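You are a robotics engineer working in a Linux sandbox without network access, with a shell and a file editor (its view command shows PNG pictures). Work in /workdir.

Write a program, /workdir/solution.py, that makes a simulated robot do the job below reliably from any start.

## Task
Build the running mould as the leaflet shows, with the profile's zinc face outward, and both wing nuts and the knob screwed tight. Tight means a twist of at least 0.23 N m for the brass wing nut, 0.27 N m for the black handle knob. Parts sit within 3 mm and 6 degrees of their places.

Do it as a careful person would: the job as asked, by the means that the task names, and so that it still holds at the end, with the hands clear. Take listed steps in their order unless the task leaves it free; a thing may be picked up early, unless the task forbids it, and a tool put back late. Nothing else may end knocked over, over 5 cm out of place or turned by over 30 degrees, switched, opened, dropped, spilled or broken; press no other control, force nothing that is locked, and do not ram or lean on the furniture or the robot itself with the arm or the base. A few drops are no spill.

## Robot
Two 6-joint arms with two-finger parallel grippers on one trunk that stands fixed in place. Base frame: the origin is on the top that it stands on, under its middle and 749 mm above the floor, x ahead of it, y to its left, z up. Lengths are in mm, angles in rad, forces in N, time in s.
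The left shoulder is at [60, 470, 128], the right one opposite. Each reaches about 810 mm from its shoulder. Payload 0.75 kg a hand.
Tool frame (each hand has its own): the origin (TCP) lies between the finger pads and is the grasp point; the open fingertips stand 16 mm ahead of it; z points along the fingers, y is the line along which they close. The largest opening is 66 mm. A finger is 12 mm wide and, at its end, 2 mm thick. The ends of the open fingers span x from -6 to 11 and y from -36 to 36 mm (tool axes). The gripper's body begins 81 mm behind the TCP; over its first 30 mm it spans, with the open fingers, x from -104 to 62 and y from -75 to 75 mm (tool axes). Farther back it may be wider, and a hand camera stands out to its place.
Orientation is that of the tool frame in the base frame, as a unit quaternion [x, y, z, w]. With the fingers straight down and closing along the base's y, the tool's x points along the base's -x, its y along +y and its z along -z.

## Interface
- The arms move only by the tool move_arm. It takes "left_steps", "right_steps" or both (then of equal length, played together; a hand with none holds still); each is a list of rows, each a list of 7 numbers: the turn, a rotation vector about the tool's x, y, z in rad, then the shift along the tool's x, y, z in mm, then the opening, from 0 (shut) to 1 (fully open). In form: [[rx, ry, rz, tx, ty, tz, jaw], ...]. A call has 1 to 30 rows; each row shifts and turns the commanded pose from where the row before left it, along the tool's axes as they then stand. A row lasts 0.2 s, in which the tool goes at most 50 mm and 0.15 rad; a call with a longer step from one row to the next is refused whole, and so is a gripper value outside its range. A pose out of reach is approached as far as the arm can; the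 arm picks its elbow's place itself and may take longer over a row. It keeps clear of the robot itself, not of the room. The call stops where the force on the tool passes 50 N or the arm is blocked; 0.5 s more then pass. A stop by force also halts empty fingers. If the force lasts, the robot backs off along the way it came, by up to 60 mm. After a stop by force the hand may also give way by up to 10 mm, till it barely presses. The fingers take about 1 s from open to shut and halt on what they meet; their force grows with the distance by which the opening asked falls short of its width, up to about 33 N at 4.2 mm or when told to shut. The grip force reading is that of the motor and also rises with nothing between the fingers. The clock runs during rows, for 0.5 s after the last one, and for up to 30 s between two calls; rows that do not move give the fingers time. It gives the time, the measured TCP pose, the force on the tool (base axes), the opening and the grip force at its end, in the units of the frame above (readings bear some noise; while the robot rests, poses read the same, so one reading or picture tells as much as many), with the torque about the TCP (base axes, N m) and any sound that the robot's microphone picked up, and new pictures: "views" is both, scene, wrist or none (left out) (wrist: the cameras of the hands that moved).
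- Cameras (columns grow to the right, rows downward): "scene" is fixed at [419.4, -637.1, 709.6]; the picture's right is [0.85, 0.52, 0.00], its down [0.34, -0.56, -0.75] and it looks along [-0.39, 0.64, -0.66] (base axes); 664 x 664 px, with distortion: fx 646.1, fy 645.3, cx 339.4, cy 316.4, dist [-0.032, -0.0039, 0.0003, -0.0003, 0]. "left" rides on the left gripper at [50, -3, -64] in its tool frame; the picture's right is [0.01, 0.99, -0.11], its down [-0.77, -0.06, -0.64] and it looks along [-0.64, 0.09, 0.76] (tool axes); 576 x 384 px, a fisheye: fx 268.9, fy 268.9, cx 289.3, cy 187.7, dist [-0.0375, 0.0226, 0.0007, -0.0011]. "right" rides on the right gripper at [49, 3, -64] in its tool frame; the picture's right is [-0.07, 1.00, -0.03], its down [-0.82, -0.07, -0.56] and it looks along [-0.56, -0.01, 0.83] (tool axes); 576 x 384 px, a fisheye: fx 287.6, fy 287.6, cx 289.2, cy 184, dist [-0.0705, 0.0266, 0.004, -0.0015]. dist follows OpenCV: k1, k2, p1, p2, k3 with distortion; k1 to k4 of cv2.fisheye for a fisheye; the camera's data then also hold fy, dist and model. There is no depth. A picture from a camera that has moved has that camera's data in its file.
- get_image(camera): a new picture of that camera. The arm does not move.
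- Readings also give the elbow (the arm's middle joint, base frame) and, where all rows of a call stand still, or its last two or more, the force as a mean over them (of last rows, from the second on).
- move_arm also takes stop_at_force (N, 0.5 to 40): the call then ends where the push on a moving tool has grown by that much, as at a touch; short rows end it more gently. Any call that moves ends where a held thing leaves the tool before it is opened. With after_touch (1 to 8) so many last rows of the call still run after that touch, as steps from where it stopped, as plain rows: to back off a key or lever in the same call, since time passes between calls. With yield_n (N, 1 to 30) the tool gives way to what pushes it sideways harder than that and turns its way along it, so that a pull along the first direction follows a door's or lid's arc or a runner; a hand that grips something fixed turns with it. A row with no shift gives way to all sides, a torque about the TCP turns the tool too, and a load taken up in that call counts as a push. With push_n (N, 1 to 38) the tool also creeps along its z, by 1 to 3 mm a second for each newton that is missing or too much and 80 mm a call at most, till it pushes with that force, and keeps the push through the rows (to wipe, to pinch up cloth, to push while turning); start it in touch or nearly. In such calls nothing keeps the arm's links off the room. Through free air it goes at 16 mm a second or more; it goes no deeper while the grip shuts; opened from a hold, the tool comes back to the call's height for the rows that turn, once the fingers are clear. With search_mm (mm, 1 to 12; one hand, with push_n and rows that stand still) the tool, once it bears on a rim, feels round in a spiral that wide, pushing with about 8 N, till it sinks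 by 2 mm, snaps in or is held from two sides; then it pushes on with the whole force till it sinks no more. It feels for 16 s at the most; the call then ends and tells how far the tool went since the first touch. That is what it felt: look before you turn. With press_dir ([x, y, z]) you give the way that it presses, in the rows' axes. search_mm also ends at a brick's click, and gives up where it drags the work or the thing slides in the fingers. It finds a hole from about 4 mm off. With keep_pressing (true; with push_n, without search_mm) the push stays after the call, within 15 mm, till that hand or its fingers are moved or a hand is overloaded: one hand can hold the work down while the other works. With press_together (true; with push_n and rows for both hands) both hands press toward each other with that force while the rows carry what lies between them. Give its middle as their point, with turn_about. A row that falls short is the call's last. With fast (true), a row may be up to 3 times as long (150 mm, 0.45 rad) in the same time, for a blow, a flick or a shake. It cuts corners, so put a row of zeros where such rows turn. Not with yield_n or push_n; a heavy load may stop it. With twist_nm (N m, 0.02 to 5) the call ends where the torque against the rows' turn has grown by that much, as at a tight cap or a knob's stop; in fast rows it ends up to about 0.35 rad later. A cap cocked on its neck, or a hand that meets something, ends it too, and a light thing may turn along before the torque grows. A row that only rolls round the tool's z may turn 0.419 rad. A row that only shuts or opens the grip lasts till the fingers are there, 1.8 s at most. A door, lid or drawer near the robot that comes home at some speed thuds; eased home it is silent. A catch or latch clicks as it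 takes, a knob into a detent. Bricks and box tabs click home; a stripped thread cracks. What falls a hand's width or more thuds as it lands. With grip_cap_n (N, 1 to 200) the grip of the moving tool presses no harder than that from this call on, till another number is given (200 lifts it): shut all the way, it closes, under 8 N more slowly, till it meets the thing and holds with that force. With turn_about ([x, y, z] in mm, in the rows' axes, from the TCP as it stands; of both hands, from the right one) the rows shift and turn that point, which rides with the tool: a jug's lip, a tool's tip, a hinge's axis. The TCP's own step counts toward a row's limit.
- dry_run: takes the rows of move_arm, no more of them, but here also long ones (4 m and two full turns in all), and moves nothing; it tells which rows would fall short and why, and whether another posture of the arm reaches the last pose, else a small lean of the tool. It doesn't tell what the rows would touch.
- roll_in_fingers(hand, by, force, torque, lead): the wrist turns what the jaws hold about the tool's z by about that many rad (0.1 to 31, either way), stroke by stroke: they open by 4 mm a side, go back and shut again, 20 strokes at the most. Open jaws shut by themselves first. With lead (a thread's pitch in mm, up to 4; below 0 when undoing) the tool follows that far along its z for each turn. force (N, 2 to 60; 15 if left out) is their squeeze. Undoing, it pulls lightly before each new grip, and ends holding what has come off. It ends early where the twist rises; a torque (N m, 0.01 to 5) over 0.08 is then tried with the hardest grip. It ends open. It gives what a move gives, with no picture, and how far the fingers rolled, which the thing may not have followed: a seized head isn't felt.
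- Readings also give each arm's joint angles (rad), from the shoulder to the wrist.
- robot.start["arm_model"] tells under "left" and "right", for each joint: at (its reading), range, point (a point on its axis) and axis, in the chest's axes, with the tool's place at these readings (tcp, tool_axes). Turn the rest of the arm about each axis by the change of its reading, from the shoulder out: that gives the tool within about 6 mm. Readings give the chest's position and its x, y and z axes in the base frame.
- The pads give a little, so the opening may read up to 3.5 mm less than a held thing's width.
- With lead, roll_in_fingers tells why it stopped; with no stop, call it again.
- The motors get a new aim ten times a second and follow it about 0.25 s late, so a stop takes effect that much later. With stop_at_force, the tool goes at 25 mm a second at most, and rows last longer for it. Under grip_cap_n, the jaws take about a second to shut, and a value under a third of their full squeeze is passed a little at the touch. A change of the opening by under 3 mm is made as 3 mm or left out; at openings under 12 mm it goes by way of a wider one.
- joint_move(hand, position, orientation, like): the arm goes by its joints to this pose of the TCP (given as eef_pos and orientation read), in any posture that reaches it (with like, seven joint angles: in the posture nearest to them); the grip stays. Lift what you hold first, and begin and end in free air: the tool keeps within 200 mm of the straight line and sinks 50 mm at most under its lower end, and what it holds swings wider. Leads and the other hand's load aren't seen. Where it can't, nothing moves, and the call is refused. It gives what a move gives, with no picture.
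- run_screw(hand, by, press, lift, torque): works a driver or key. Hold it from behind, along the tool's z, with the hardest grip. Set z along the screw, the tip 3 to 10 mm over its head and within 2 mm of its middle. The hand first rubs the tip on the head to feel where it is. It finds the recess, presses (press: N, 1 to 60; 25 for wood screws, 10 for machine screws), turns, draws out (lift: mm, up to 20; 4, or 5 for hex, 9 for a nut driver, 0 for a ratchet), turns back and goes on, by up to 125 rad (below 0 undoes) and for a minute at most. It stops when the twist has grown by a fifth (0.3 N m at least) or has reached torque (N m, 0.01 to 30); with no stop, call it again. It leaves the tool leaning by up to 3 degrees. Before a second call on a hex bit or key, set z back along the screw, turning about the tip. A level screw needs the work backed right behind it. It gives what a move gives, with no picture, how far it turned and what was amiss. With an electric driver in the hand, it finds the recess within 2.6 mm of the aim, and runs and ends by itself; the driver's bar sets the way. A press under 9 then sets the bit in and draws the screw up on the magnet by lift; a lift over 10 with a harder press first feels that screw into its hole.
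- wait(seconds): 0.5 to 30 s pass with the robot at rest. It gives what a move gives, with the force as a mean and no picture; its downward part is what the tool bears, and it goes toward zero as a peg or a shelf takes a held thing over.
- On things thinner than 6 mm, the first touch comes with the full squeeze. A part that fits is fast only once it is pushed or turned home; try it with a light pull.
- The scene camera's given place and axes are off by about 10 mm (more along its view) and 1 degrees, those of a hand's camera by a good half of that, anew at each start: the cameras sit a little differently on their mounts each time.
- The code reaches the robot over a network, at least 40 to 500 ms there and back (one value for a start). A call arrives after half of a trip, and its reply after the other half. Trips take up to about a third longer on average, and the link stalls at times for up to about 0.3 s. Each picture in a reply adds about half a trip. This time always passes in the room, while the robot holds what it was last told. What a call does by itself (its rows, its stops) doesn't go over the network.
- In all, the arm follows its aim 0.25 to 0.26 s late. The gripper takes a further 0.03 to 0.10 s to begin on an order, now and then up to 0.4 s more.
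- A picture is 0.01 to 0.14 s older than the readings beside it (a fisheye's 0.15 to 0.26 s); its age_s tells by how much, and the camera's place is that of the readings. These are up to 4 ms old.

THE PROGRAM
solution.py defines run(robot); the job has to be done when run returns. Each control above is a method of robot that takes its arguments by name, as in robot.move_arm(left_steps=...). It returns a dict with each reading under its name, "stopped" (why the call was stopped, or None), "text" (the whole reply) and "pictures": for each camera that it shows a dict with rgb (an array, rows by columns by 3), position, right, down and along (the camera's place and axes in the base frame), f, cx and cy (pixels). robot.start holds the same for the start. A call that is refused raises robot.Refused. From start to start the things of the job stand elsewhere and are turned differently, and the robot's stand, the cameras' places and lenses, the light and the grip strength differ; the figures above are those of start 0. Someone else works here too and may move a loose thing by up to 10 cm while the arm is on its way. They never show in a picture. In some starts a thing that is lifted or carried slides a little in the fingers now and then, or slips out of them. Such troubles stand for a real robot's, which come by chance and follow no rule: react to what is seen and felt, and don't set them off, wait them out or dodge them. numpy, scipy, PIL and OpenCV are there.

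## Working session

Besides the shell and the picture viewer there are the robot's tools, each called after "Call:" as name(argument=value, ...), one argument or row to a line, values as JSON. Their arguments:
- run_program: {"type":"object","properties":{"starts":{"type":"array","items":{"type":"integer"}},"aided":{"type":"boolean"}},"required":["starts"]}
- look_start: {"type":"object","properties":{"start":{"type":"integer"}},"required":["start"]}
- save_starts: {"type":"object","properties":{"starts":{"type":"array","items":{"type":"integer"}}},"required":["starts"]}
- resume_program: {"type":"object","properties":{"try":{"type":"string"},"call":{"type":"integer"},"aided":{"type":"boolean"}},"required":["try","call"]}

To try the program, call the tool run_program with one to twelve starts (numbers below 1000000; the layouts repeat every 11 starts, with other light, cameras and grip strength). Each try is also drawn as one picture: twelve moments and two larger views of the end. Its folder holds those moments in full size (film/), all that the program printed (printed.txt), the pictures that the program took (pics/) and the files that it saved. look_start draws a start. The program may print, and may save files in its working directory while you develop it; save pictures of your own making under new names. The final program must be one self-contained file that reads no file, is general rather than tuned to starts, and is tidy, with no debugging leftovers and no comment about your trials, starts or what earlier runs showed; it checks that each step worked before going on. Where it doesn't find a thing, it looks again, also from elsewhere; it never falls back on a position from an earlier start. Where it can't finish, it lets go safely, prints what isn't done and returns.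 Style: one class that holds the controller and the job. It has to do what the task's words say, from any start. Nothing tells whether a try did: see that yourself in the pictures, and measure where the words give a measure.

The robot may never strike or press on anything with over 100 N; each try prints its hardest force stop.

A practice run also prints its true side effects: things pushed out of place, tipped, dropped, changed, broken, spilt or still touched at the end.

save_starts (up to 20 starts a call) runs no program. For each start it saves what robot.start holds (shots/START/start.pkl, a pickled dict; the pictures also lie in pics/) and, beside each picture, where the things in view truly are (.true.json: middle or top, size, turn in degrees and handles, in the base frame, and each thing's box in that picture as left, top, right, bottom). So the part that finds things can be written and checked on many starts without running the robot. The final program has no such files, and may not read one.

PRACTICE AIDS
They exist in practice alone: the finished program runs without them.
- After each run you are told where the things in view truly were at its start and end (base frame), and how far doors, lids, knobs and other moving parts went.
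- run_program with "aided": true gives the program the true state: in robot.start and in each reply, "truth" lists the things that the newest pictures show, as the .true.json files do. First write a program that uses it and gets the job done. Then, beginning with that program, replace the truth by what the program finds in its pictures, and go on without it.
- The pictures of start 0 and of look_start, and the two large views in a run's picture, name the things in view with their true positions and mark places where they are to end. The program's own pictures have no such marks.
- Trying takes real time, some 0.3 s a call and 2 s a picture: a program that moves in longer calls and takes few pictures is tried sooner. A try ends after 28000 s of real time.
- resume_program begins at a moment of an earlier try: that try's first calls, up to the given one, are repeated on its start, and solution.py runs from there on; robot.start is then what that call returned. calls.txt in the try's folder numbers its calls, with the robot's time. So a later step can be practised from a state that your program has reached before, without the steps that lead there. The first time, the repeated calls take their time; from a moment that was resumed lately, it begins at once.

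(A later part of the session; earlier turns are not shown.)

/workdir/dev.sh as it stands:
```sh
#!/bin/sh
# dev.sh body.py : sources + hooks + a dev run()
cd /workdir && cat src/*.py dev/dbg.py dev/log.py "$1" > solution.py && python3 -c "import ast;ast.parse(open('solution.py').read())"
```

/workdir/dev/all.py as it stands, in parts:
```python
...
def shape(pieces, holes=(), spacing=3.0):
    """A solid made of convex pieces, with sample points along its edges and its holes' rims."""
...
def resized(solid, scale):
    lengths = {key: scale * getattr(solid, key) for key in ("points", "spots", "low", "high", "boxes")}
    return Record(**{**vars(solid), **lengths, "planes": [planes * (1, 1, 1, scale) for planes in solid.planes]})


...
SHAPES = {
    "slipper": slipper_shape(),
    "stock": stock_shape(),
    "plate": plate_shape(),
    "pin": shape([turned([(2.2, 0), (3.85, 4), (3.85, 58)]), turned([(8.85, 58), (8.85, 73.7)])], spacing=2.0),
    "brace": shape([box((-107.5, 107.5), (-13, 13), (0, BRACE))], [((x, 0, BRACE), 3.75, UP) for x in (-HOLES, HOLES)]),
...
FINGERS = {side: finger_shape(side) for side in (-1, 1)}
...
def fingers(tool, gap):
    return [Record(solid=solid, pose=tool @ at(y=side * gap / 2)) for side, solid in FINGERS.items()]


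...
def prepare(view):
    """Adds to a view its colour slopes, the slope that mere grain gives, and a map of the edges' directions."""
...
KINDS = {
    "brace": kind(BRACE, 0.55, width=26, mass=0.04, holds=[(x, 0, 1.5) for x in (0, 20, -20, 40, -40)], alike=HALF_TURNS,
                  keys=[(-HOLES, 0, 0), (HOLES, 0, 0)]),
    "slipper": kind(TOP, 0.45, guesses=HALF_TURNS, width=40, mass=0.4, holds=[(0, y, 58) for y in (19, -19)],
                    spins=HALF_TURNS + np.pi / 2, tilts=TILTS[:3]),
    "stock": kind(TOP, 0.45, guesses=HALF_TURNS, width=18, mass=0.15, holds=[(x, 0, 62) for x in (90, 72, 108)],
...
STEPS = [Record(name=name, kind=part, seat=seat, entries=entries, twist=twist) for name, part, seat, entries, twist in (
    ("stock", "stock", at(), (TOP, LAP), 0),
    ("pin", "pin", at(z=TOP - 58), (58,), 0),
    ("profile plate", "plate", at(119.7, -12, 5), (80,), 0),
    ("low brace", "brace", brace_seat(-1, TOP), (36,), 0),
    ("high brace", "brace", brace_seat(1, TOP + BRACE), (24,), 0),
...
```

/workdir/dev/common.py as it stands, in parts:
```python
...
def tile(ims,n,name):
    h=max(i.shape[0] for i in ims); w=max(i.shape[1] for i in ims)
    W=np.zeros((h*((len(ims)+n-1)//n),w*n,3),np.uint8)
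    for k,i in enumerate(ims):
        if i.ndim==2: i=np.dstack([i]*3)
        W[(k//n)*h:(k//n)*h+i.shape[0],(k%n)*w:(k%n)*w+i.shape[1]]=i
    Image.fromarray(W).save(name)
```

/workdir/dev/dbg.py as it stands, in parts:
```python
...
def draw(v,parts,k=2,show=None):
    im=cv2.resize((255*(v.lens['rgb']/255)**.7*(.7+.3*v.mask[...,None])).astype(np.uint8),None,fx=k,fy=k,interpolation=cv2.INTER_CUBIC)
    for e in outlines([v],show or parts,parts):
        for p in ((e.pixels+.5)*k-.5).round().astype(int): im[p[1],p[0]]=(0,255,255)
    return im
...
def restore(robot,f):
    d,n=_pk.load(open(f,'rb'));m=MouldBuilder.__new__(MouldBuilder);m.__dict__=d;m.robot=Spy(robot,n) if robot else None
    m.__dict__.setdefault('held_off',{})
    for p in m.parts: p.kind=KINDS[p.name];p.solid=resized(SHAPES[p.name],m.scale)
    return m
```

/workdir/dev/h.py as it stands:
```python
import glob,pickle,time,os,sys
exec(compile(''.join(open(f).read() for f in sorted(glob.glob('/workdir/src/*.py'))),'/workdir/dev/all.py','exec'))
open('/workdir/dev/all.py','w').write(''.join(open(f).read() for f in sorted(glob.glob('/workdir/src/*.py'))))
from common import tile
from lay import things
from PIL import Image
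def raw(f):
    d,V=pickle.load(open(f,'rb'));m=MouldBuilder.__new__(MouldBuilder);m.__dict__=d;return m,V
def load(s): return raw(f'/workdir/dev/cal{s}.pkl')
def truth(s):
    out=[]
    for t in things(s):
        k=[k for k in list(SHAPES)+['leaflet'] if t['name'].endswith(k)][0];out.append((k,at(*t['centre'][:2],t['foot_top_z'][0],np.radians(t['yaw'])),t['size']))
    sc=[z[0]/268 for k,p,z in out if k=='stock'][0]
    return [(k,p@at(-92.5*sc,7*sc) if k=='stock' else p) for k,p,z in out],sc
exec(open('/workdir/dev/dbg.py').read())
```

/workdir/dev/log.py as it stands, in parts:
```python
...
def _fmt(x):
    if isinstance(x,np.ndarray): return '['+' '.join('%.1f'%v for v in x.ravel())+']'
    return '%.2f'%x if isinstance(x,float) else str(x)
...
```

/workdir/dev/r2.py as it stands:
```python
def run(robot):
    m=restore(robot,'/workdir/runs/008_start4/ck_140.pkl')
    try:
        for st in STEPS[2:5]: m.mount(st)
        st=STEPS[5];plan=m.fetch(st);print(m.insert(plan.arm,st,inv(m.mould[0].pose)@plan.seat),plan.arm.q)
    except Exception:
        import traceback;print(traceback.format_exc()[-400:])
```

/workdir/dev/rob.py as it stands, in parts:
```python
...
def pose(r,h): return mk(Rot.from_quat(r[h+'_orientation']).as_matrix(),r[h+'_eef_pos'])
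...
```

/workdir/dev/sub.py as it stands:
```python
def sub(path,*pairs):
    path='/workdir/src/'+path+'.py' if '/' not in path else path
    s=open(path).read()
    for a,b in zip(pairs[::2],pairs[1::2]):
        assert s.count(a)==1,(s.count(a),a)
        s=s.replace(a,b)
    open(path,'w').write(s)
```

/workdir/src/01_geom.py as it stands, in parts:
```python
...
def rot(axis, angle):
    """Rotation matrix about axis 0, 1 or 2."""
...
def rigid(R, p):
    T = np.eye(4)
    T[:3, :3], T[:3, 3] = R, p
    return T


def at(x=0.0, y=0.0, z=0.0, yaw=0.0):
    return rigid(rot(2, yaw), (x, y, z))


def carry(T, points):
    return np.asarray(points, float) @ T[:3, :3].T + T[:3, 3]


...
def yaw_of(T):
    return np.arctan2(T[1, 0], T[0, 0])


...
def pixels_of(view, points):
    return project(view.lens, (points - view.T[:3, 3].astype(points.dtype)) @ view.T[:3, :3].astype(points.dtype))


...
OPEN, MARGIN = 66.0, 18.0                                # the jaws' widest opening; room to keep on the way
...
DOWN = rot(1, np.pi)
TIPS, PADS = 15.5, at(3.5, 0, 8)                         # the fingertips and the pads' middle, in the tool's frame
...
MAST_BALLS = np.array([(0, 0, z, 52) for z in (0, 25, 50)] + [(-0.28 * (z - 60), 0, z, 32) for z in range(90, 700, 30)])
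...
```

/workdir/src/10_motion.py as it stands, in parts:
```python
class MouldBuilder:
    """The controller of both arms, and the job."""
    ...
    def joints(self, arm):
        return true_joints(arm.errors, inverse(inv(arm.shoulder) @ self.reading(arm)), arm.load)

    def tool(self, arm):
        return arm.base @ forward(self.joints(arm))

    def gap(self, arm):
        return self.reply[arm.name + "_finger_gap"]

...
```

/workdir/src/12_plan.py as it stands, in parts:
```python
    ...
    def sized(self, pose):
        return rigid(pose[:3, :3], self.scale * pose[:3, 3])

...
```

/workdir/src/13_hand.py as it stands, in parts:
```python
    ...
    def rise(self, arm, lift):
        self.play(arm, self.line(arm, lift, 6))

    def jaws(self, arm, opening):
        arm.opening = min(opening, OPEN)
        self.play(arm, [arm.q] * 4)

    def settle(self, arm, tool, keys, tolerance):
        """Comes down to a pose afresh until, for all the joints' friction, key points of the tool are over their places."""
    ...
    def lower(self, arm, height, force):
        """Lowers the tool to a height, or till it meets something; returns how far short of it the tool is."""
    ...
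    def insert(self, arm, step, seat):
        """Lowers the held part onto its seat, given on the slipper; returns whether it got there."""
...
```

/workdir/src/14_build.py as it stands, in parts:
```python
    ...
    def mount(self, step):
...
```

```bash
cd /workdir/dev && tail -3 ../runs/013_start4/log.txt; grep "follow" ../runs/013_start4/log.txt | tail -8; cat >> h.py <<'EOF'
MouldBuilder.note=lambda m,*a:None
def snap(run,n):
    f=sorted(glob.glob(f'/workdir/runs/{run}/v_{n}_*.pkl'),key=os.path.getmtime)[0];m,V=raw(f)
    for v in V: prepare(v)
    for p in m.parts: p.kind=KINDS[p.name];p.solid=resized(SHAPES[p.name],m.scale)
    return m,V,f.split('_')[-1][:-4]
EOF
cat > v.py <<'EOF'
from h import *
ims=[]
for n in sys.argv[2:]:
    m,V,name=snap(sys.argv[1],n)
    ims+=[draw(v,m.parts,1.25) for v in V]
tile(ims,2,'a.png')
EOF
python3 v.py 013_start4 248
```

```text
  244 settle [0.3 -0.7 0.1 -0.7] [2.6 -5.6 -4.9 1.1] [1.7 3.2 3.4 -4.4 -0.5 3.3] [3.4 6.5 9.4 3.3 -2.3 4.3] 548.00
  246 settle [0.1 -0.0 -0.1 -0.0] [-0.5 -1.0 4.8 1.1] [-2.1 0.0 -1.7 4.9 2.2 -1.5] [5.2 9.7 12.8 -1.1 -2.8 7.6] 550.10
  248 follow brace 2 0.51 [0.9 0.0 0.8 -0.7 0.4 0.1]
  212 follow brace 1 1.37 [-1.2 -0.3 -0.7 0.0 0.0 -0.1]
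  215 follow brace 1 1.46 [-0.7 -0.1 -1.0 0.0 0.1 -0.0]
  229 follow brace 1 1.61 [1.4 0.4 -1.1 0.1 -0.0 -0.1]
  238 follow brace 2 0.61 [0.0 0.1 0.4 -0.4 0.2 0.3]
  238 follow slipper 2 0.65 [-0.1 0.5 0.5 -0.1 0.1 0.0]
  242 follow brace 2 0.56 [-0.8 0.3 0.5 -0.7 0.1 -0.0]
  242 follow slipper 2 0.67 [0.2 0.3 0.5 -0.0 0.1 -0.1]
  248 follow brace 2 0.51 [0.9 0.0 0.8 -0.7 0.4 0.1]
```

View /workdir/dev/a.png

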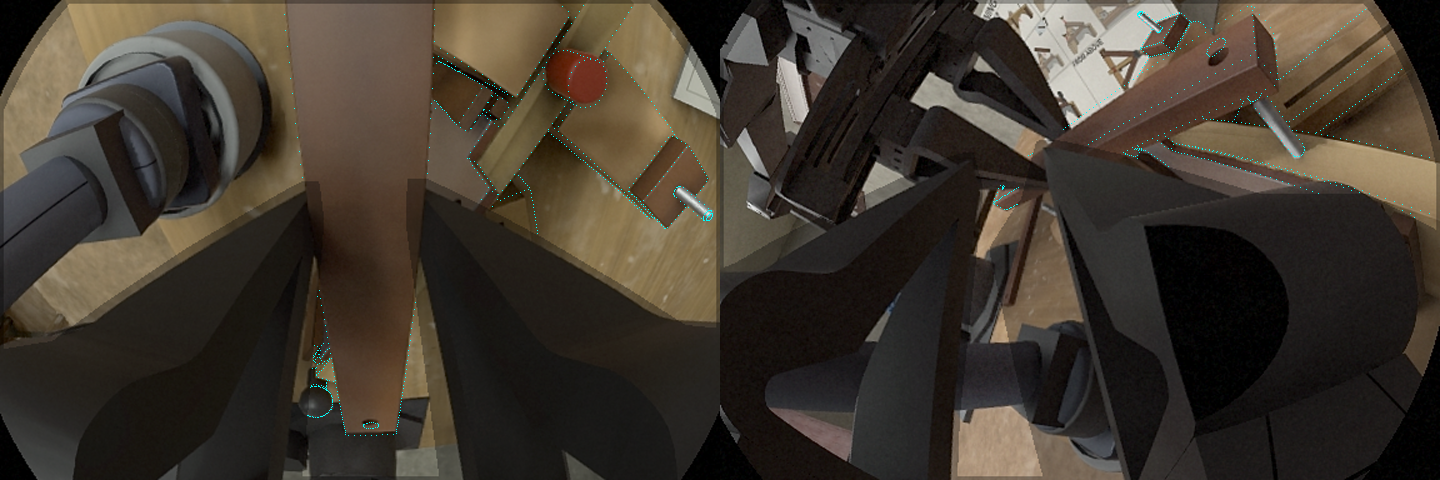

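```bash
cd /workdir && python3 - <<'EOF'
import sys; sys.path.insert(0,'/workdir/dev')
from sub import sub
sub('13_hand','''        arm.held, arm.load = None, 0.0
        self.rise(arm, 45)
''','''        arm.held, arm.load = None, 0.0
        self.rise(arm, 45)
        self.jaws(arm, OPEN)
''')
EOF
./dev.sh dev/r2.py
cat > lg.sh <<'EOF'
#!/bin/sh
grep -vE "${2:-settle}" /workdir/runs/$1/log.txt | cut -c1-200 | sed -E 's/(settle \[[^]]*\] \[[^]]*\]).*\]/\1/; s/-0\.0/0/g; s/ 0\.0/ 0/g'
EOF
chmod +x lg.sh
```

```text
(no output)
```

Call:
resume_program(
  try="008_start4",
  call=140,
  aided=true,
)

```text
start 4: the program ran to its end; ended at 778 s after 263 calls; force stops 0; side effects: horse nut2 is still touched; picture: runs/014_start4/film.png
truly, at the start (base frame, mm): slotted beech slipper middle [168.0, 153.0, 54.0], turned -107.0 degrees; notched pine stock middle [142.0, -213.0, 54.0], turned 107.0 degrees; zinc profile plate middle [224.0, -156.0, 51.0], turned -68.0 degrees; red-headed locking pin middle [263.0, -252.0, 36.0], turned 147.0 degrees; dark wooden brace middle [158.0, 271.0, 3.0], turned 12.0 degrees; dark wooden brace middle [149.0, 342.0, 3.0], turned 11.0 degrees; brass wing nut middle [10.0, -106.0, 6.0], turned -115.0 degrees; brass wing nut middle [-3.0, -208.0, 6.0], turned -81.0 degrees; black handle knob middle [38.0, -285.0, 23.0], turned -61.0 degrees; leaflet middle [453.0, 197.0, 128.0], turned -98.0 degrees; slotted wooden block middle [229.0, -169.0, 9.0], turned 112.0 degrees
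truly, at the end (base frame, mm): slotted beech slipper middle [180.0, 18.0, 54.0], turned -120.0 degrees; notched pine stock middle [130.0, -54.0, 54.0], turned -121.0 degrees; zinc profile plate middle [113.0, -73.0, 51.0], turned -121.0 degrees; red-headed locking pin middle [180.0, 18.0, 58.0], turned 27.0 degrees; dark wooden brace middle [106.0, -29.0, 83.0], turned 87.0 degrees; dark wooden brace middle [177.0, -70.0, 95.0], turned 32.0 degrees; brass wing nut middle [10.0, -106.0, 6.0], turned -115.0 degrees; brass wing nut middle [109.0, 59.0, 104.0], turned 120.0 degrees; black handle knob middle [38.0, -285.0, 23.0], turned -61.0 degrees; slotted wooden block middle [222.0, -176.0, 9.0], turned 111.0 degrees; leaflet middle [453.0, 197.0, 128.0], turned -98.0 degrees
True [1.47 0.69 0.94 0.01 1.54 2.69]
```

```bash
cd /workdir && ./lg.sh 014_start4 | tail -50
```

```text
  292 follow brace 1 1.29 [-0.1 -0.5 0.6 0 0 0.3]
  295 follow brace 1 1.35 [0.2 0.2 -0.1 0 0 -0.1]
  301 lower [197.2 352.6 5.0] [1.0 -1.7 4.8] False
  302 lower [197.7 352.5 0.6] [0.7 -1.4 4.7] False
  303 grip 23.60 24.53 32.20
  304 take brace True left tilt 10.00 0.60
  305 follow brace 1 1.69 [0.6 0.3 -0.2 0.1 0.3 -0.6]
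  314 watcher True [-91.0 -77.6 108.1]
  316 follow brace 2 1.12 [-0.6 0.4 0.7 -0.6 -1.0 0.2]
  316 follow slipper 2 1.01 [-0.3 -0.6 0.8 0 -0.1 0]
  316 off [1.8 1.0 30.5 1.7 -0.8 33.4] [33.0 0.6 -10.2]
  326 follow brace 2 1.23 [-1.1 0.9 2.5 -0.5 -0.2 0.1]
  326 follow slipper 2 1.03 [-0.1 0.1 0.6 0 0 0]
  326 off [0.4 1.4 27.2 0.4 1.1 27.5] [22.4 11.4 -1.9]
  332 follow brace 2 1.02 [0.9 -1.2 -1.4 -1.1 -0.3 -0.4]
  332 follow slipper 2 1.05 [0.2 0 0.7 0 0 0]
  332 off [-0.7 -0.7 31.8 -0.7 -0.7 32.7] [20.0 6.3 0.1]
  342 follow brace 2 1.12 [-0.2 0.1 0.6 -0.9 -0.1 -0.1]
  342 follow slipper 2 1.04 [-0.4 -0.1 0.3 0 0 0]
  342 off [0.0 0.1 30.8 0 0 30.3] [15.3 12.7 -0.8]
  343 lower [219.6 -46.1 4.9] [0.5 -2.8 3.5] False
  344 lower [219.7 -46.0 2.0] [-0.5 3.4 0.3] True
  346 follow brace 2 0.84 [1.4 -0.2 -1.0 -0.6 -1.3 -0.1]
  346 follow slipper 2 0.94 [0.0 -0.2 0.6 -0.1 0 0.1]
  346 down -1.99 [0.3 1.1 -3.7 0.3 0 0.3] [41.8 -0.7 -5.9]
  346 == checkpoint inserted high brace t 685.20 cpu 15
  349 == checkpoint high brace t 693.40 cpu 15
  355 follow nut 1 1.15 [0.5 0.3 0.1 0 0 0.2]
  358 follow nut 1 1.14 [0.2 0 0.3 0 0 0.2]
  368 lower [0.0 -208.1 6.4] [0.1 1.3 4.1] False
  369 lower [-0.1 -208.5 -0.4] [-0.5 1.9 5.5] False
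  370 grip 13.90 15.09 31.80
  371 take nut True right tilt 00 06
  372 follow nut 1 1.05 [0.6 0 0.4 0.1 0.1 -0.8]
  379 watcher True [-73.3 175.7 59.3]
  381 follow nut 2 0.74 [-0.4 -0.4 -1.0 -0.2 0.4 -8.6]
  381 follow slipper 2 0.78 [0.2 0.9 0.5 0 -0.1 -0.1]
  381 off [-0.3 -2.1 22.4] [12.1 4.8 148.6]
  389 follow nut 2 0.66 [0.7 -0.3 0.5 -0.2 -0.3 -0.2]
  389 follow slipper 2 0.75 [-0.2 -0.2 0.5 0 -0.1 0]
  389 off [-0.2 -0.7 17.4] [-2.9 -8.8 -0.3]
  399 follow nut 2 0.69 [-0.5 0.1 0 0.2 0.1 0.9]
  399 follow slipper 2 0.75 [0.2 0.1 0.6 0 -0.1 0]
  399 off [0.0 0 18.0] [2.4 2.0 -15.7]
  400 lower [113.9 60.4 4.9] [0.5 2.8 3.4] False
  401 lower [113.2 59.9 2.8] [-2.4 -16.2 -5.8] True
  403 follow nut 2 0.59 [-0.4 0.1 -0.1 0.2 0.3 -0.4]
  403 follow slipper 2 0.76 [0.9 0.6 0.4 -0.1 -0.2 0.2]
  403 down -1.25 [-0.4 -0.4 6.5] [0.5 5.5 -6.1]
  403 == checkpoint inserted low wing nut t 776.80 cpu 20
```

```bash
cd /workdir/dev && python3 v.py 014_start4 342 403; cd ..; cat > dev/r3.py <<'EOF'
def run(robot):
    m=restore(robot,'/workdir/runs/014_start4/ck_403.pkl');a=m.arms[1];R=m.robot
    def go(rows,**k):
        m.reply=r=R.move_arm(right_steps=rows,**k);return r
    def show(tag):
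        r=m.reply;print(tag,_fmt(m.tool(a)[:3,3]),'q5 %.2f'%m.joints(a)[5],r['right_finger_gap'],r['right_ft_force'],r['right_ft_torque'][2],(r['stopped'] or '')[:150])
    def tr():
        R.get_image(camera='left');print('    ',[(t['name'][-7:],t['centre'],t['yaw']) for t in R.truth if t['centre'][2]>50 and t['name'][-3:] in('nut','per')])
    go([[0,0,0,0,0,-3,0]]);show('start');tr()
    for k in range(12):
        go([[0]*6+[.7]]+[[0,0,-np.pi/8,0,0,0,.7]]*8+[[0]*6+[.7]]*2+[[0]*7])
        if k<2: show('shut')
        r=go([[0,0,np.pi/16,0,0,.5/16,0]]*16,twist_nm=.15);show('turn');tr()
        if r['stopped']: break
    for k in range(8):
        go([[0,0,.04,0,0,0,0],[0]*7]);show('more')
    tr();print(R.truth[-1],m.reply['text'][-300:])
EOF
./dev.sh dev/r3.py
```

```text
(no output)
```

View /workdir/dev/a.png

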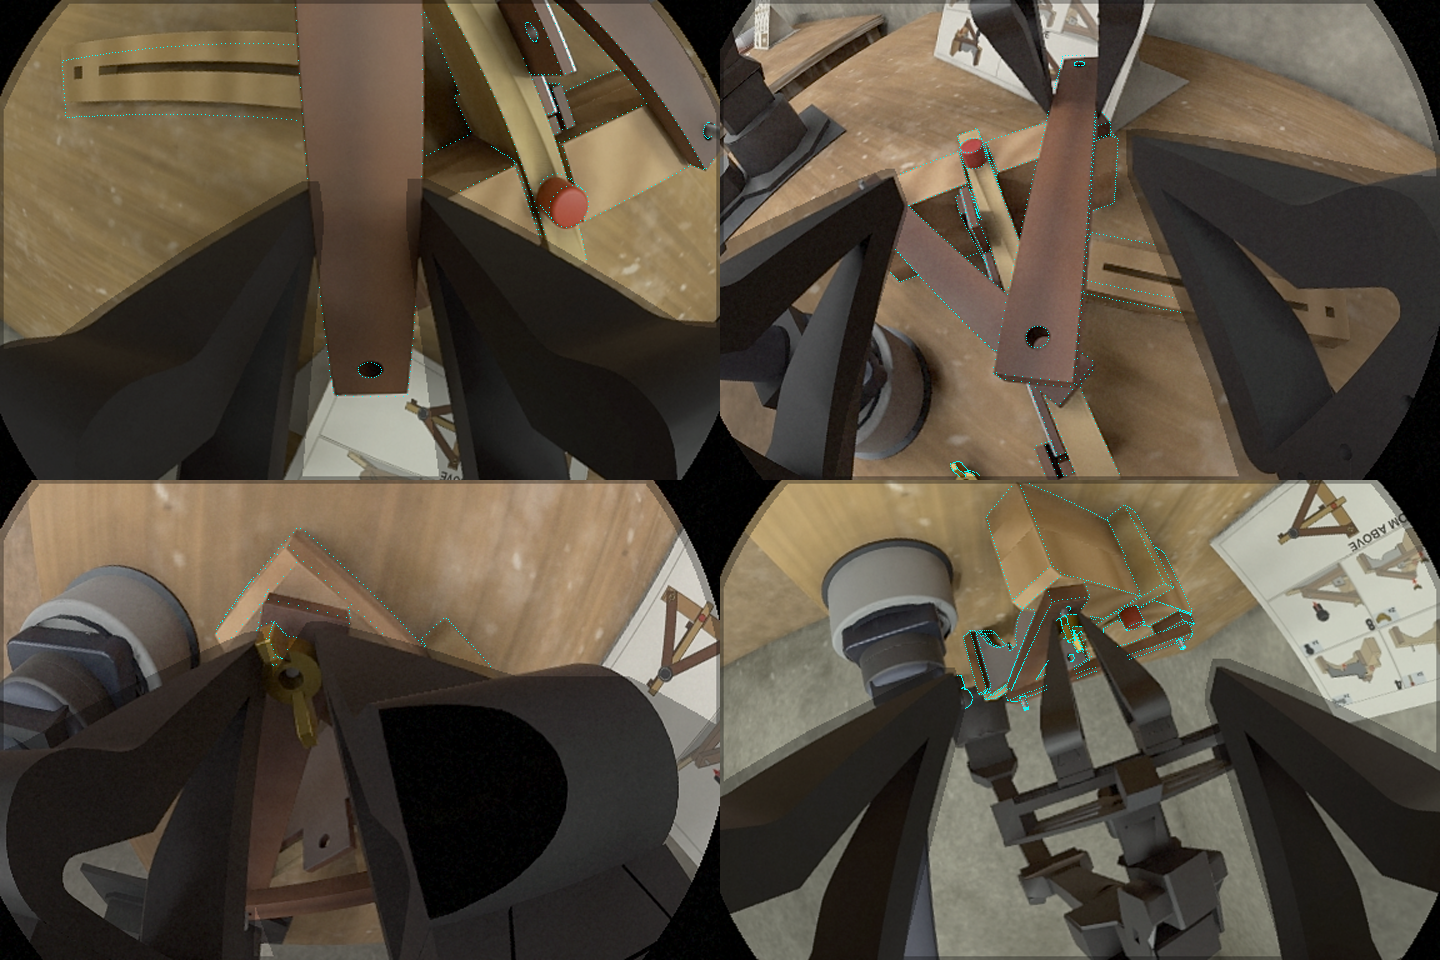

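Call:
resume_program(
  try="014_start4",
  call=403,
  aided=true,
)

```text
start 4: the program ran to its end; ended at 909 s after 47 calls; force stops 0; side effects: horse slipper is still touched; horse nut2 is still touched; picture: runs/015_start4/film.png
truly, at the start (base frame, mm): slotted beech slipper middle [168.0, 153.0, 54.0], turned -107.0 degrees; notched pine stock middle [142.0, -213.0, 54.0], turned 107.0 degrees; zinc profile plate middle [224.0, -156.0, 51.0], turned -68.0 degrees; red-headed locking pin middle [263.0, -252.0, 36.0], turned 147.0 degrees; dark wooden brace middle [158.0, 271.0, 3.0], turned 12.0 degrees; dark wooden brace middle [149.0, 342.0, 3.0], turned 11.0 degrees; brass wing nut middle [10.0, -106.0, 6.0], turned -115.0 degrees; brass wing nut middle [-3.0, -208.0, 6.0], turned -81.0 degrees; black handle knob middle [38.0, -285.0, 23.0], turned -61.0 degrees; leaflet middle [453.0, 197.0, 128.0], turned -98.0 degrees; slotted wooden block middle [229.0, -169.0, 9.0], turned 112.0 degrees
truly, at the end (base frame, mm): slotted beech slipper middle [179.0, 17.0, 54.0], turned -122.0 degrees; notched pine stock middle [128.0, -54.0, 54.0], turned -122.0 degrees; zinc profile plate middle [110.0, -73.0, 51.0], turned -122.0 degrees; red-headed locking pin middle [179.0, 16.0, 58.0], turned 25.0 degrees; dark wooden brace middle [160.0, 280.0, 3.0], turned 7.0 degrees; dark wooden brace middle [173.0, -72.0, 90.0], turned 30.0 degrees; brass wing nut middle [10.0, -106.0, 6.0], turned -115.0 degrees; brass wing nut middle [109.0, 61.0, 98.0], turned 94.0 degrees; black handle knob middle [38.0, -285.0, 23.0], turned -61.0 degrees; slotted wooden block middle [222.0, -176.0, 9.0], turned 111.0 degrees; leaflet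 middle [453.0, 197.0, 128.0], turned -98.0 degrees
 127.0)]
turn [113.2 60.4 114.1] q5 2.68 13.6 [0.2, 3.1, 0.0] 0.12 
     [('slipper', [180.0, 18.0, 54.0], -121.0), ('ing nut', [108.0, 61.0, 103.0], -53.0)]
turn [112.4 60.7 113.2] q5 2.67 13.9 [0.1, -3.6, -0.6] 0.12 
     [('slipper', [179.0, 18.0, 54.0], -121.0), ('ing nut', [108.0, 60.0, 103.0], 128.0)]
turn [112.6 59.5 112.8] q5 2.68 13.6 [-2.0, -11.9, 0.0] 0.14 
     [('slipper', [180.0, 16.0, 54.0], -121.0), ('ing nut', [108.0, 58.0, 102.0], -52.0)]
turn [113.6 60.0 111.9] q5 2.67 13.9 [1.9, 14.1, 4.6] 0.16 
     [('slipper', [178.0, 19.0, 54.0], -122.0), ('ing nut', [108.0, 63.0, 101.0], 128.0)]
turn [111.7 59.6 112.1] q5 2.68 13.3 [0.4, -3.4, 0.3] 0.13 
     [('slipper', [180.0, 14.0, 54.0], -120.0), ('ing nut', [109.0, 56.0, 101.0], -50.0)]
turn [112.7 60.3 113.3] q5 2.68 13.6 [1.2, 3.1, 0.4] 0.15 
     [('slipper', [177.0, 20.0, 54.0], -122.0), ('ing nut', [107.0, 64.0, 100.0], 130.0)]
turn [112.0 61.6 112.8] q5 2.67 13.6 [1.0, 14.6, 4.0] 0.14 
     [('slipper', [180.0, 16.0, 54.0], -122.0), ('ing nut', [109.0, 59.0, 100.0], -49.0)]
turn [113.3 60.1 113.4] q5 2.68 13.6 [0.8, 5.1, -0.9] 0.11 
     [('slipper', [179.0, 17.0, 54.0], -122.0), ('ing nut', [109.0, 61.0, 99.0], 131.0)]
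turn [112.6 60.6 112.7] q5 2.67 13.6 [0.0, 2.7, 0.2] 0.13 
     [('slipper', [179.0, 16.0, 54.0], -122.0), ('ing nut', [108.0, 60.0, 99.0], -49.0)]
turn [113.4 60.8 115.4] q5 2.68 2.5 [2.0, 11.6, 4.3] 0.15 
     [('slipper', [179.0, 17.0, 54.0], -122.0), ('ing nut', [109.0, 61.0, 98.0], 113.0)]
more [113.4 60.8 115.4] q5 2.72 2.5 [2.2, 9.1, 2.8] 0.18 
more [113.4 60.8 115.4] q5 2.76 2.5 [2.4, 15.5, 5.6] 0.15 
more [113.4 60.8 115.4] q5 2.80 2.5 [1.6, 15.7, 6.5] 0.17 
more [113.3 60.8 115.3] q5 2.84 2.5 [1.0, 7.6, 3.8] 0.18 
more [113.3 60.8 115.3] q5 2.88 2.5 [2.4, 12.1, 5.5] 0.19 
more [113.3 60.8 115.4] q5 2.92 2.5 [1.9, 9.7, 3.9] 0.18 
more [113.3 60.9 115.3] q5 2.96 2.5 [1.2, 13.1, 5.1] 0.16 
more [113.3 60.9 115.4] q5 3.00 2.5 [0.6, 8.1, 2.5] 0.21 
     [('slipper', [179.0, 17.0, 54.0], -122.0), ('ing nut', [109.0, 61.0, 98.0], 94.0)]
{'name': 'leaflet', 'centre': [453.0, 197.0, 128.0], 'size': [414.0, 190.0, 262.0], 'yaw': -98.0, 'tilt': 0, 'foot_top_z': [-3.0, 259.0]} ger_gap: 2.5
right_grip_force: 31.8
right_joint angles: [1.461, 0.674, 0.0, 0.925, 0.031, 1.571, 2.962]
right_elbow: [86.0, -237.9, 325.1]
right joints allow a turn about the tool's z of: [0.0, -5.934]
chest position: [0.0, -0.1, 128.0]
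chest axes: [[1.0, 0.0, 0.0], [0.0, 1.0, 0.0], [0.0, 0.0, 1.0]]
```

```bash
cd /workdir/dev
cat > t.py <<'EOF'
from h import *
ims=[]
for n,k in ((372,0),(305,0),(403,1)):
    m,V,name=snap('014_start4',n);v=V[k]
    im=(255*(v.lens['rgb']/255)**.5).astype(np.uint8)
    if k==0:
        im[cv2.morphologyEx(v.mask,cv2.MORPH_GRADIENT,np.ones((2,2)))>0]=(255,0,0);ims.append(cv2.resize(im[90:290,170:400],None,fx=2.5,fy=2.5,interpolation=cv2.INTER_CUBIC))
    else:
        a=m.arms[1];F=fingers(m.tool(a),m.gap(a));v.screens=[];v.balls=MAST_BALLS;ims.append(draw(v,F+[a.held],5)[450:950,1250:1700])
tile(ims,3,'a.png')
EOF
python3 t.py
```

```text
(no output)
```

View /workdir/dev/a.png

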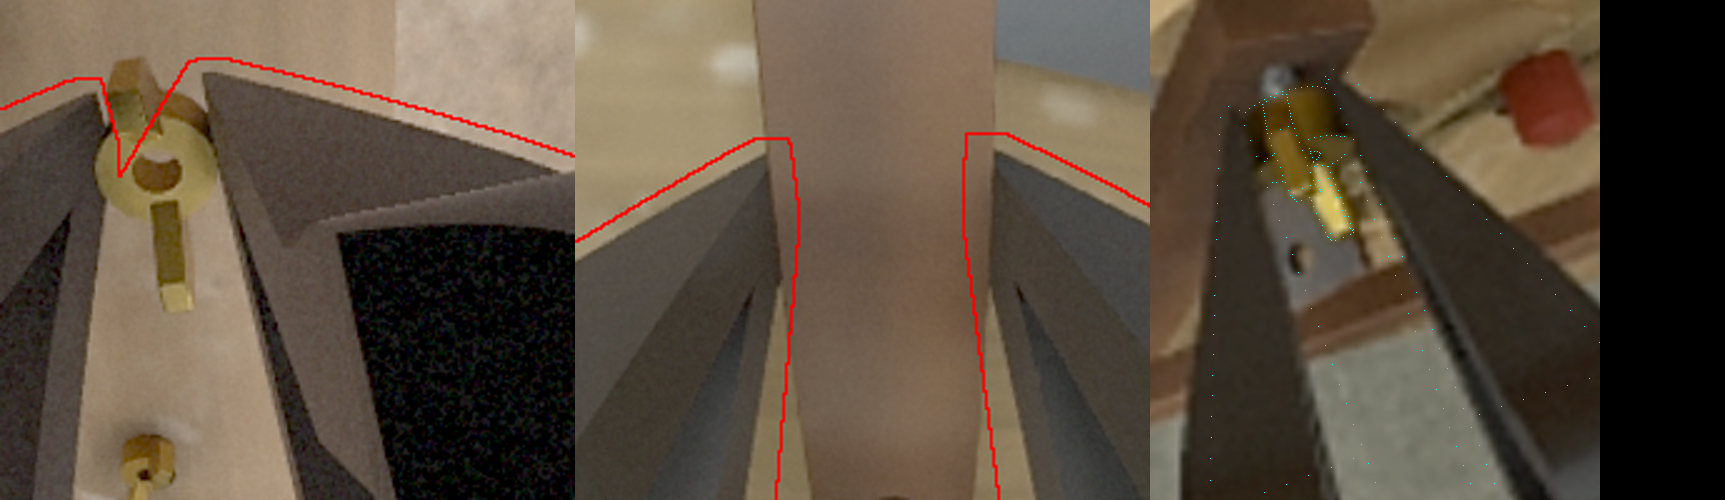

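```bash
cd /workdir/dev && cat > t.py <<'EOF'
from h import *
def finger_shape(side,s):
    blade = [(x, y, 15.5) for x in (-2, 9) for y in (0, 2.5)]
    blade += [(-10.5, s, -42), (25.5, s, -42), (-10.5, 21, -42), (23, 21, -42)]
    knuckle = blade[4:] + [(-13, 1.57*s, -75), (31, 1.22*s, -55), (-13, 32, -75), (24, 32, -46), (27, 32, -62), (-13, 32, -46)]
    return shape([np.array(piece, float) * (1, side, 1) for piece in (blade, knuckle)],spacing=.7)
FINGERS.update({k:finger_shape(k,6) for k in(-1,1)})
ims=[]
for n,k in ((372,0),(403,1),(170,1)):
    m,V,name=snap('014_start4',n);v=V[k]
    im=(255*(v.lens['rgb']/255)**.5).astype(np.uint8);print(v.arm.mount[:3,3])
    if k==0:
        im[cv2.morphologyEx(v.mask,cv2.MORPH_GRADIENT,np.ones((2,2)))>0]=(255,0,0);ims.append(cv2.resize(im[100:384,170:400],None,fx=1.75,fy=1.75,interpolation=cv2.INTER_CUBIC))
    else:
        a=m.arms[1];F=fingers(m.tool(a),m.gap(a));v.screens=[];v.balls=MAST_BALLS;x,y=(3*pixels_of(v,carry(m.tool(a),(0,0,-25)))).astype(int);ims.append(draw(v,F+[a.held],3)[max(0,y-250):y+250,max(0,x-250):x+250])
tile(ims,3,'a.png')
EOF
python3 t.py
```

```text
[ 38.44  12.13 -64.94]
[ 45.09   0.05 -55.49]Traceback (most recent call last):
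  File "/workdir/dev/t.py", line 10, in <module>
    m,V,name=snap('014_start4',n);v=V[k]
             ~~~~^^^^^^^^^^^^^^^^
  File "/workdir/dev/h.py", line 19, in snap
    f=sorted(glob.glob(f'/workdir/runs/{run}/v_{n}_*.pkl'),key=os.path.getmtime)[0];m,V=raw(f)
      ~~~~~~~~~~~~~~~~~~~~~~~~~~~~~~~~~~~~~~~~~~~~~~~~~~~~~~~~~~~~~~~~~~~~~~~~~~^^^
IndexError: list index out of range
```

View /workdir/dev/a.png

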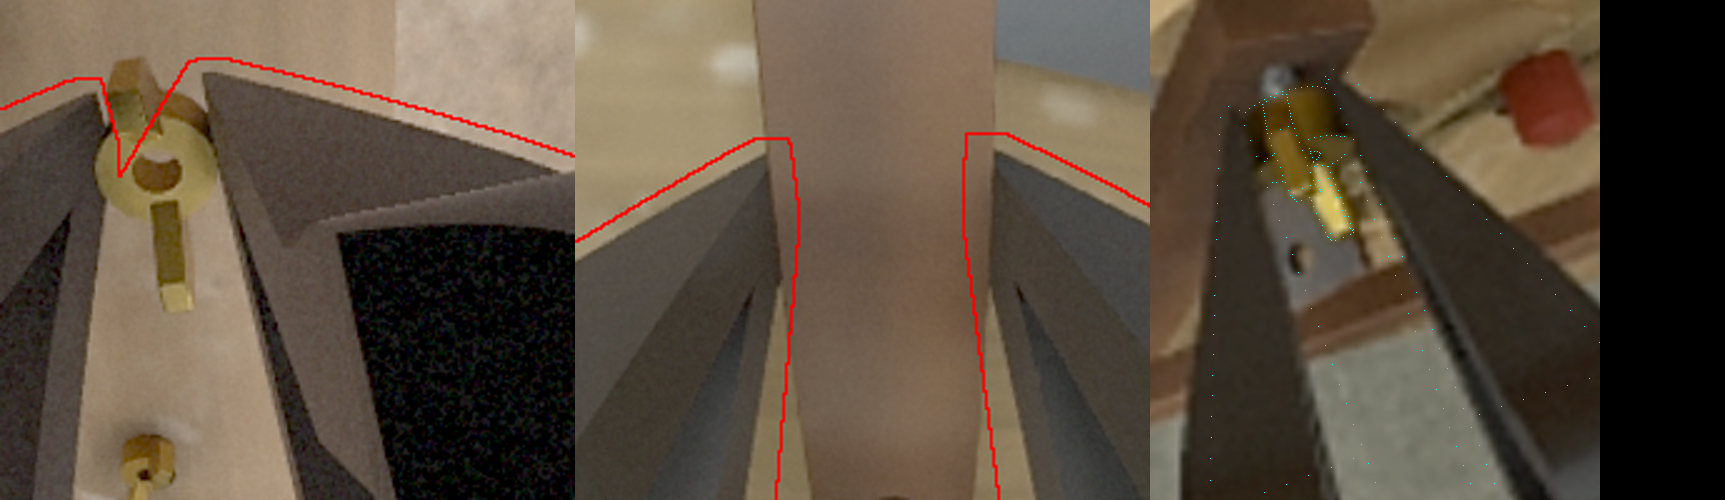

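```bash
cd /workdir/dev && n=$(ls ../runs/014_start4/v_17*_slipper.pkl | head -1 | sed -E 's/.*v_([0-9]+)_.*/\1/'); sed -i "s/(170,1)/($n,1)/" t.py; python3 t.py
```

```text
[ 38.44  12.13 -64.94]
[ 45.09   0.05 -55.49]
[ 45.09   0.05 -55.49]
```

View /workdir/dev/a.png

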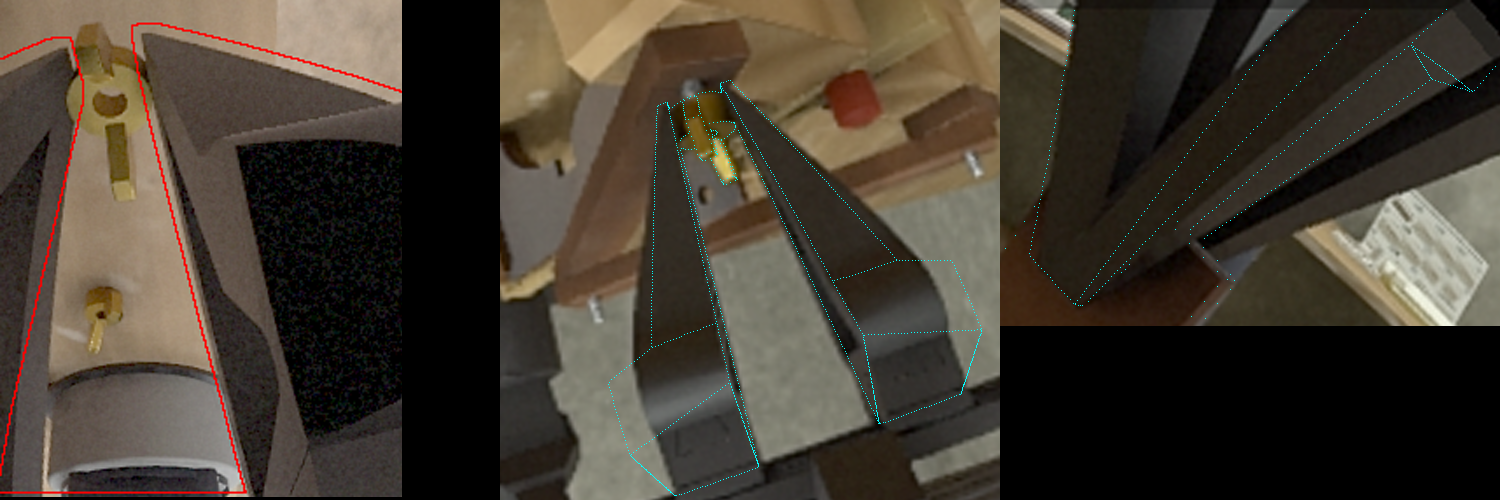

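```bash
cd /workdir && python3 - <<'EOF'
import sys; sys.path.insert(0,'/workdir/dev')
from sub import sub
sub('02_shapes','[(-10.5, 0, -42), (25.5, 0, -42),','[(-10.5, 6, -42), (25.5, 6, -42),','[(-13, 0, -75), (31, 0, -55),','[(-13, 9.4, -75), (31, 7.3, -55),')
sub('10_motion','''    def sweep(self''','''    def roll(self, arm, angle, pace, **options):
        """Turns the hand about its own axis; returns why that was stopped, or None."""
        count = int(abs(angle) / pace) + 1
        rows = [[0, 0, float(angle) / count, 0, 0, 0, arm.opening / OPEN]] * count
        self.reply = self.robot.move_arm(**{arm.name + "_steps": rows}, **options)
        if self.reply["stopped"]:
            angle = self.joints(arm)[5] - arm.q[5]
        arm.q, arm.aim = arm.q + (0, 0, 0, 0, 0, angle), arm.aim @ at(yaw=angle)
        return self.reply["stopped"]

    def sweep(self''')
EOF
cat > dev/r3.py <<'EOF'
def run(robot):
    m=restore(robot,'/workdir/runs/014_start4/ck_403.pkl');a=m.arms[1];R=m.robot
    def show(tag):
        r=m.reply;R.get_image(camera='left')
        m.note(tag,m.tool(a)[:3,3],'q5 %.3f'%m.joints(a)[5],r['right_finger_gap'],r['right_ft_torque'][2],*[np.r_[t['centre'],t['yaw']].astype(int).tolist() for t in R.truth if t['centre'][2]>50 and t['name'][-3:] in('nut','per')])
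    m.rise(a,3);m.jaws(a,46);a.held=None;m.roll(a,-4.2,.39);m.rise(a,20)
    seat=m.mould[0].pose@m.sized(STEPS[5].seat);tool=rigid(rot(2,yaw_of(m.tool(a))+np.pi)@DOWN,seat[:3,3]+(0,0,TIPS+3))
    m.settle(a,at(z=18)@tool,[(0,0,TIPS)],.6);m.lower(a,tool[2,3],6);show('start')
    for k in range(16):
        m.jaws(a,18);s=m.roll(a,np.pi,.2,twist_nm=.1);show('turn')
        if s: break
        m.jaws(a,46);m.roll(a,-np.pi,.39)
    m.jaws(a,0);show('shut')
    for k in range(12):
        m.roll(a,.06,.03);show('more')
EOF
./dev.sh dev/r3.py
```

```text
(no output)
```

Call:
resume_program(
  try="014_start4",
  call=403,
  aided=true,
)

```text
start 4: the program ran to its end; ended at 999 s after 108 calls; force stops 0; side effects: horse profile is still touched; picture: runs/016_start4/film.png
truly, at the start (base frame, mm): slotted beech slipper middle [168.0, 153.0, 54.0], turned -107.0 degrees; notched pine stock middle [142.0, -213.0, 54.0], turned 107.0 degrees; zinc profile plate middle [224.0, -156.0, 51.0], turned -68.0 degrees; red-headed locking pin middle [263.0, -252.0, 36.0], turned 147.0 degrees; dark wooden brace middle [158.0, 271.0, 3.0], turned 12.0 degrees; dark wooden brace middle [149.0, 342.0, 3.0], turned 11.0 degrees; brass wing nut middle [10.0, -106.0, 6.0], turned -115.0 degrees; brass wing nut middle [-3.0, -208.0, 6.0], turned -81.0 degrees; black handle knob middle [38.0, -285.0, 23.0], turned -61.0 degrees; leaflet middle [453.0, 197.0, 128.0], turned -98.0 degrees; slotted wooden block middle [229.0, -169.0, 9.0], turned 112.0 degrees
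truly, at the end (base frame, mm): slotted beech slipper middle [137.0, -11.0, 54.0], turned -159.0 degrees; notched pine stock middle [54.0, -39.0, 54.0], turned -157.0 degrees; zinc profile plate middle [28.0, -45.0, 51.0], turned -157.0 degrees; red-headed locking pin middle [137.0, -11.0, 58.0], turned -20.0 degrees; dark wooden brace middle [160.0, 280.0, 3.0], turned 7.0 degrees; dark wooden brace middle [80.0, -80.0, 90.0], turned -6.0 degrees; brass wing nut middle [-10.0, -79.0, 6.0], turned 161.0 degrees; brass wing nut middle [108.0, 66.0, 98.0], turned 164.0 degrees; black handle knob middle [38.0, -285.0, 23.0], turned -61.0 degrees; slotted wooden block middle [182.0, -202.0, 9.0], turned 135.0 degrees; leaflet middle [453.0, 197.0, 128.0], turned -98.0 degrees
```

```bash
cd /workdir && ./lg.sh 016_start4 | tail -50
```

```text
  410 lower [113.3 59.4 5.0] [0.5 2.3 3.6] False
  411 lower [113.2 59.3 -1.0] [0.8 3.4 4.0] False
  412 start [113.2 59.3 107.1] q5 -1.508 45.60 07 [180, 16, 54, -119] [108, 57, 104, 122]
  415 turn [113.0 57.6 102.6] q5 1.630 18.00 0.11 [180, 17, 54, -120] [108, 59, 104, 30]
  420 turn [110.1 57.9 101.5] q5 1.632 18.30 0.14 [180, 17, 54, -120] [108, 59, 104, -145]
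  425 turn [113.5 57.1 101.5] q5 1.631 16.40 0.11 [179, 17, 54, -120] [106, 58, 103, 27]
  430 turn [109.2 58.6 101.4] q5 1.630 18.30 0.15 [179, 18, 54, -120] [107, 60, 103, -144]
  435 turn [110.6 57.0 101.3] q5 1.633 16.40 0.12 [178, 17, 54, -120] [106, 58, 102, 27]
  440 turn [108.0 58.1 100.7] q5 1.626 18.00 0.10 [179, 17, 54, -121] [107, 59, 102, -142]
  445 turn [110.1 57.7 101.0] q5 1.624 18.60 09 [178, 17, 54, -120] [107, 59, 101, 33]
  450 turn [109.5 57.8 100.8] q5 1.628 18.00 08 [178, 17, 54, -120] [106, 59, 101, -147]
  455 turn [109.2 58.3 101.6] q5 1.627 18.30 0.13 [178, 17, 54, -121] [106, 59, 100, 34]
  460 turn [110.9 56.2 101.1] q5 1.630 17.70 0.13 [177, 16, 54, -120] [105, 58, 100, -151]
  465 turn [108.8 57.2 100.4] q5 1.633 18.00 0.11 [178, 16, 54, -121] [107, 59, 99, 36]
  470 turn [109.3 56.9 101.5] q5 1.625 18.30 0.13 [178, 17, 54, -121] [107, 59, 99, -146]
  475 turn [110.5 56.9 100.0] q5 1.624 18.30 0.13 [178, 16, 54, -121] [106, 58, 98, 32]
  480 turn [109.9 57.1 100.1] q5 1.626 17.10 0.27 [177, 15, 54, -122] [106, 58, 98, -148]
   ! 484 move_arm stopped in row 6 (right hand): the torque grew by the amount asked; the commanded pose is now the measured one
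  485 turn [112.9 55.0 100.0] q5 -0.503 18.00 09 [130, -22, 54, -163] [105, 57, 98, 159]
  487 shut [113.0 55.1 100.0] q5 -0.510 17.40 0.16 [130, -22, 54, -163] [105, 57, 98, 159]
  489 more [113.2 54.8 100.1] q5 -0.491 17.40 1.24 [129, -23, 54, -164] [106, 57, 98, 158]
  491 more [113.9 53.7 100.3] q5 -0.441 18.00 1.41 [129, -23, 54, -164] [106, 57, 98, 158]
  493 more [114.4 52.8 100.1] q5 -0.378 18.90 1.45 [129, -23, 54, -164] [107, 57, 98, 158]
  495 more [114.9 51.8 100.3] q5 -0.318 19.80 1.48 [129, -24, 54, -164] [107, 56, 98, 158]
  497 more [114.5 51.8 100.4] q5 -0.261 20.10 1.51 [129, -23, 55, -164] [107, 57, 98, 158]
  499 more [114.1 50.9 100.8] q5 -0.197 20.80 1.48 [129, -23, 55, -164] [107, 57, 98, 158]
  501 more [114.0 50.3 100.8] q5 -0.141 21.40 1.42 [129, -23, 55, -164] [107, 57, 98, 158]
  503 more [113.5 49.8 100.9] q5 079 21.70 1.49 [129, -23, 56, -164] [106, 58, 98, 158]
  505 more [112.3 50.8 101.0] q5 007 18.30 0.26 [133, -13, 54, -159] [104, 65, 98, 163]
  507 more [111.2 53.1 101.1] q5 071 16.70 0.57 [133, -13, 54, -159] [104, 65, 98, 163]
  509 more [110.5 52.7 100.9] q5 0.132 16.10 0.52 [133, -13, 54, -159] [104, 65, 98, 163]
   ! 510 move_arm stopped in row 3 (right hand): the held thing left the tool; the commanded pose is now the measured one
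  511 more [108.7 52.5 101.1] q5 0.207 00 00 [137, -11, 54, -159] [108, 66, 98, 164]
```

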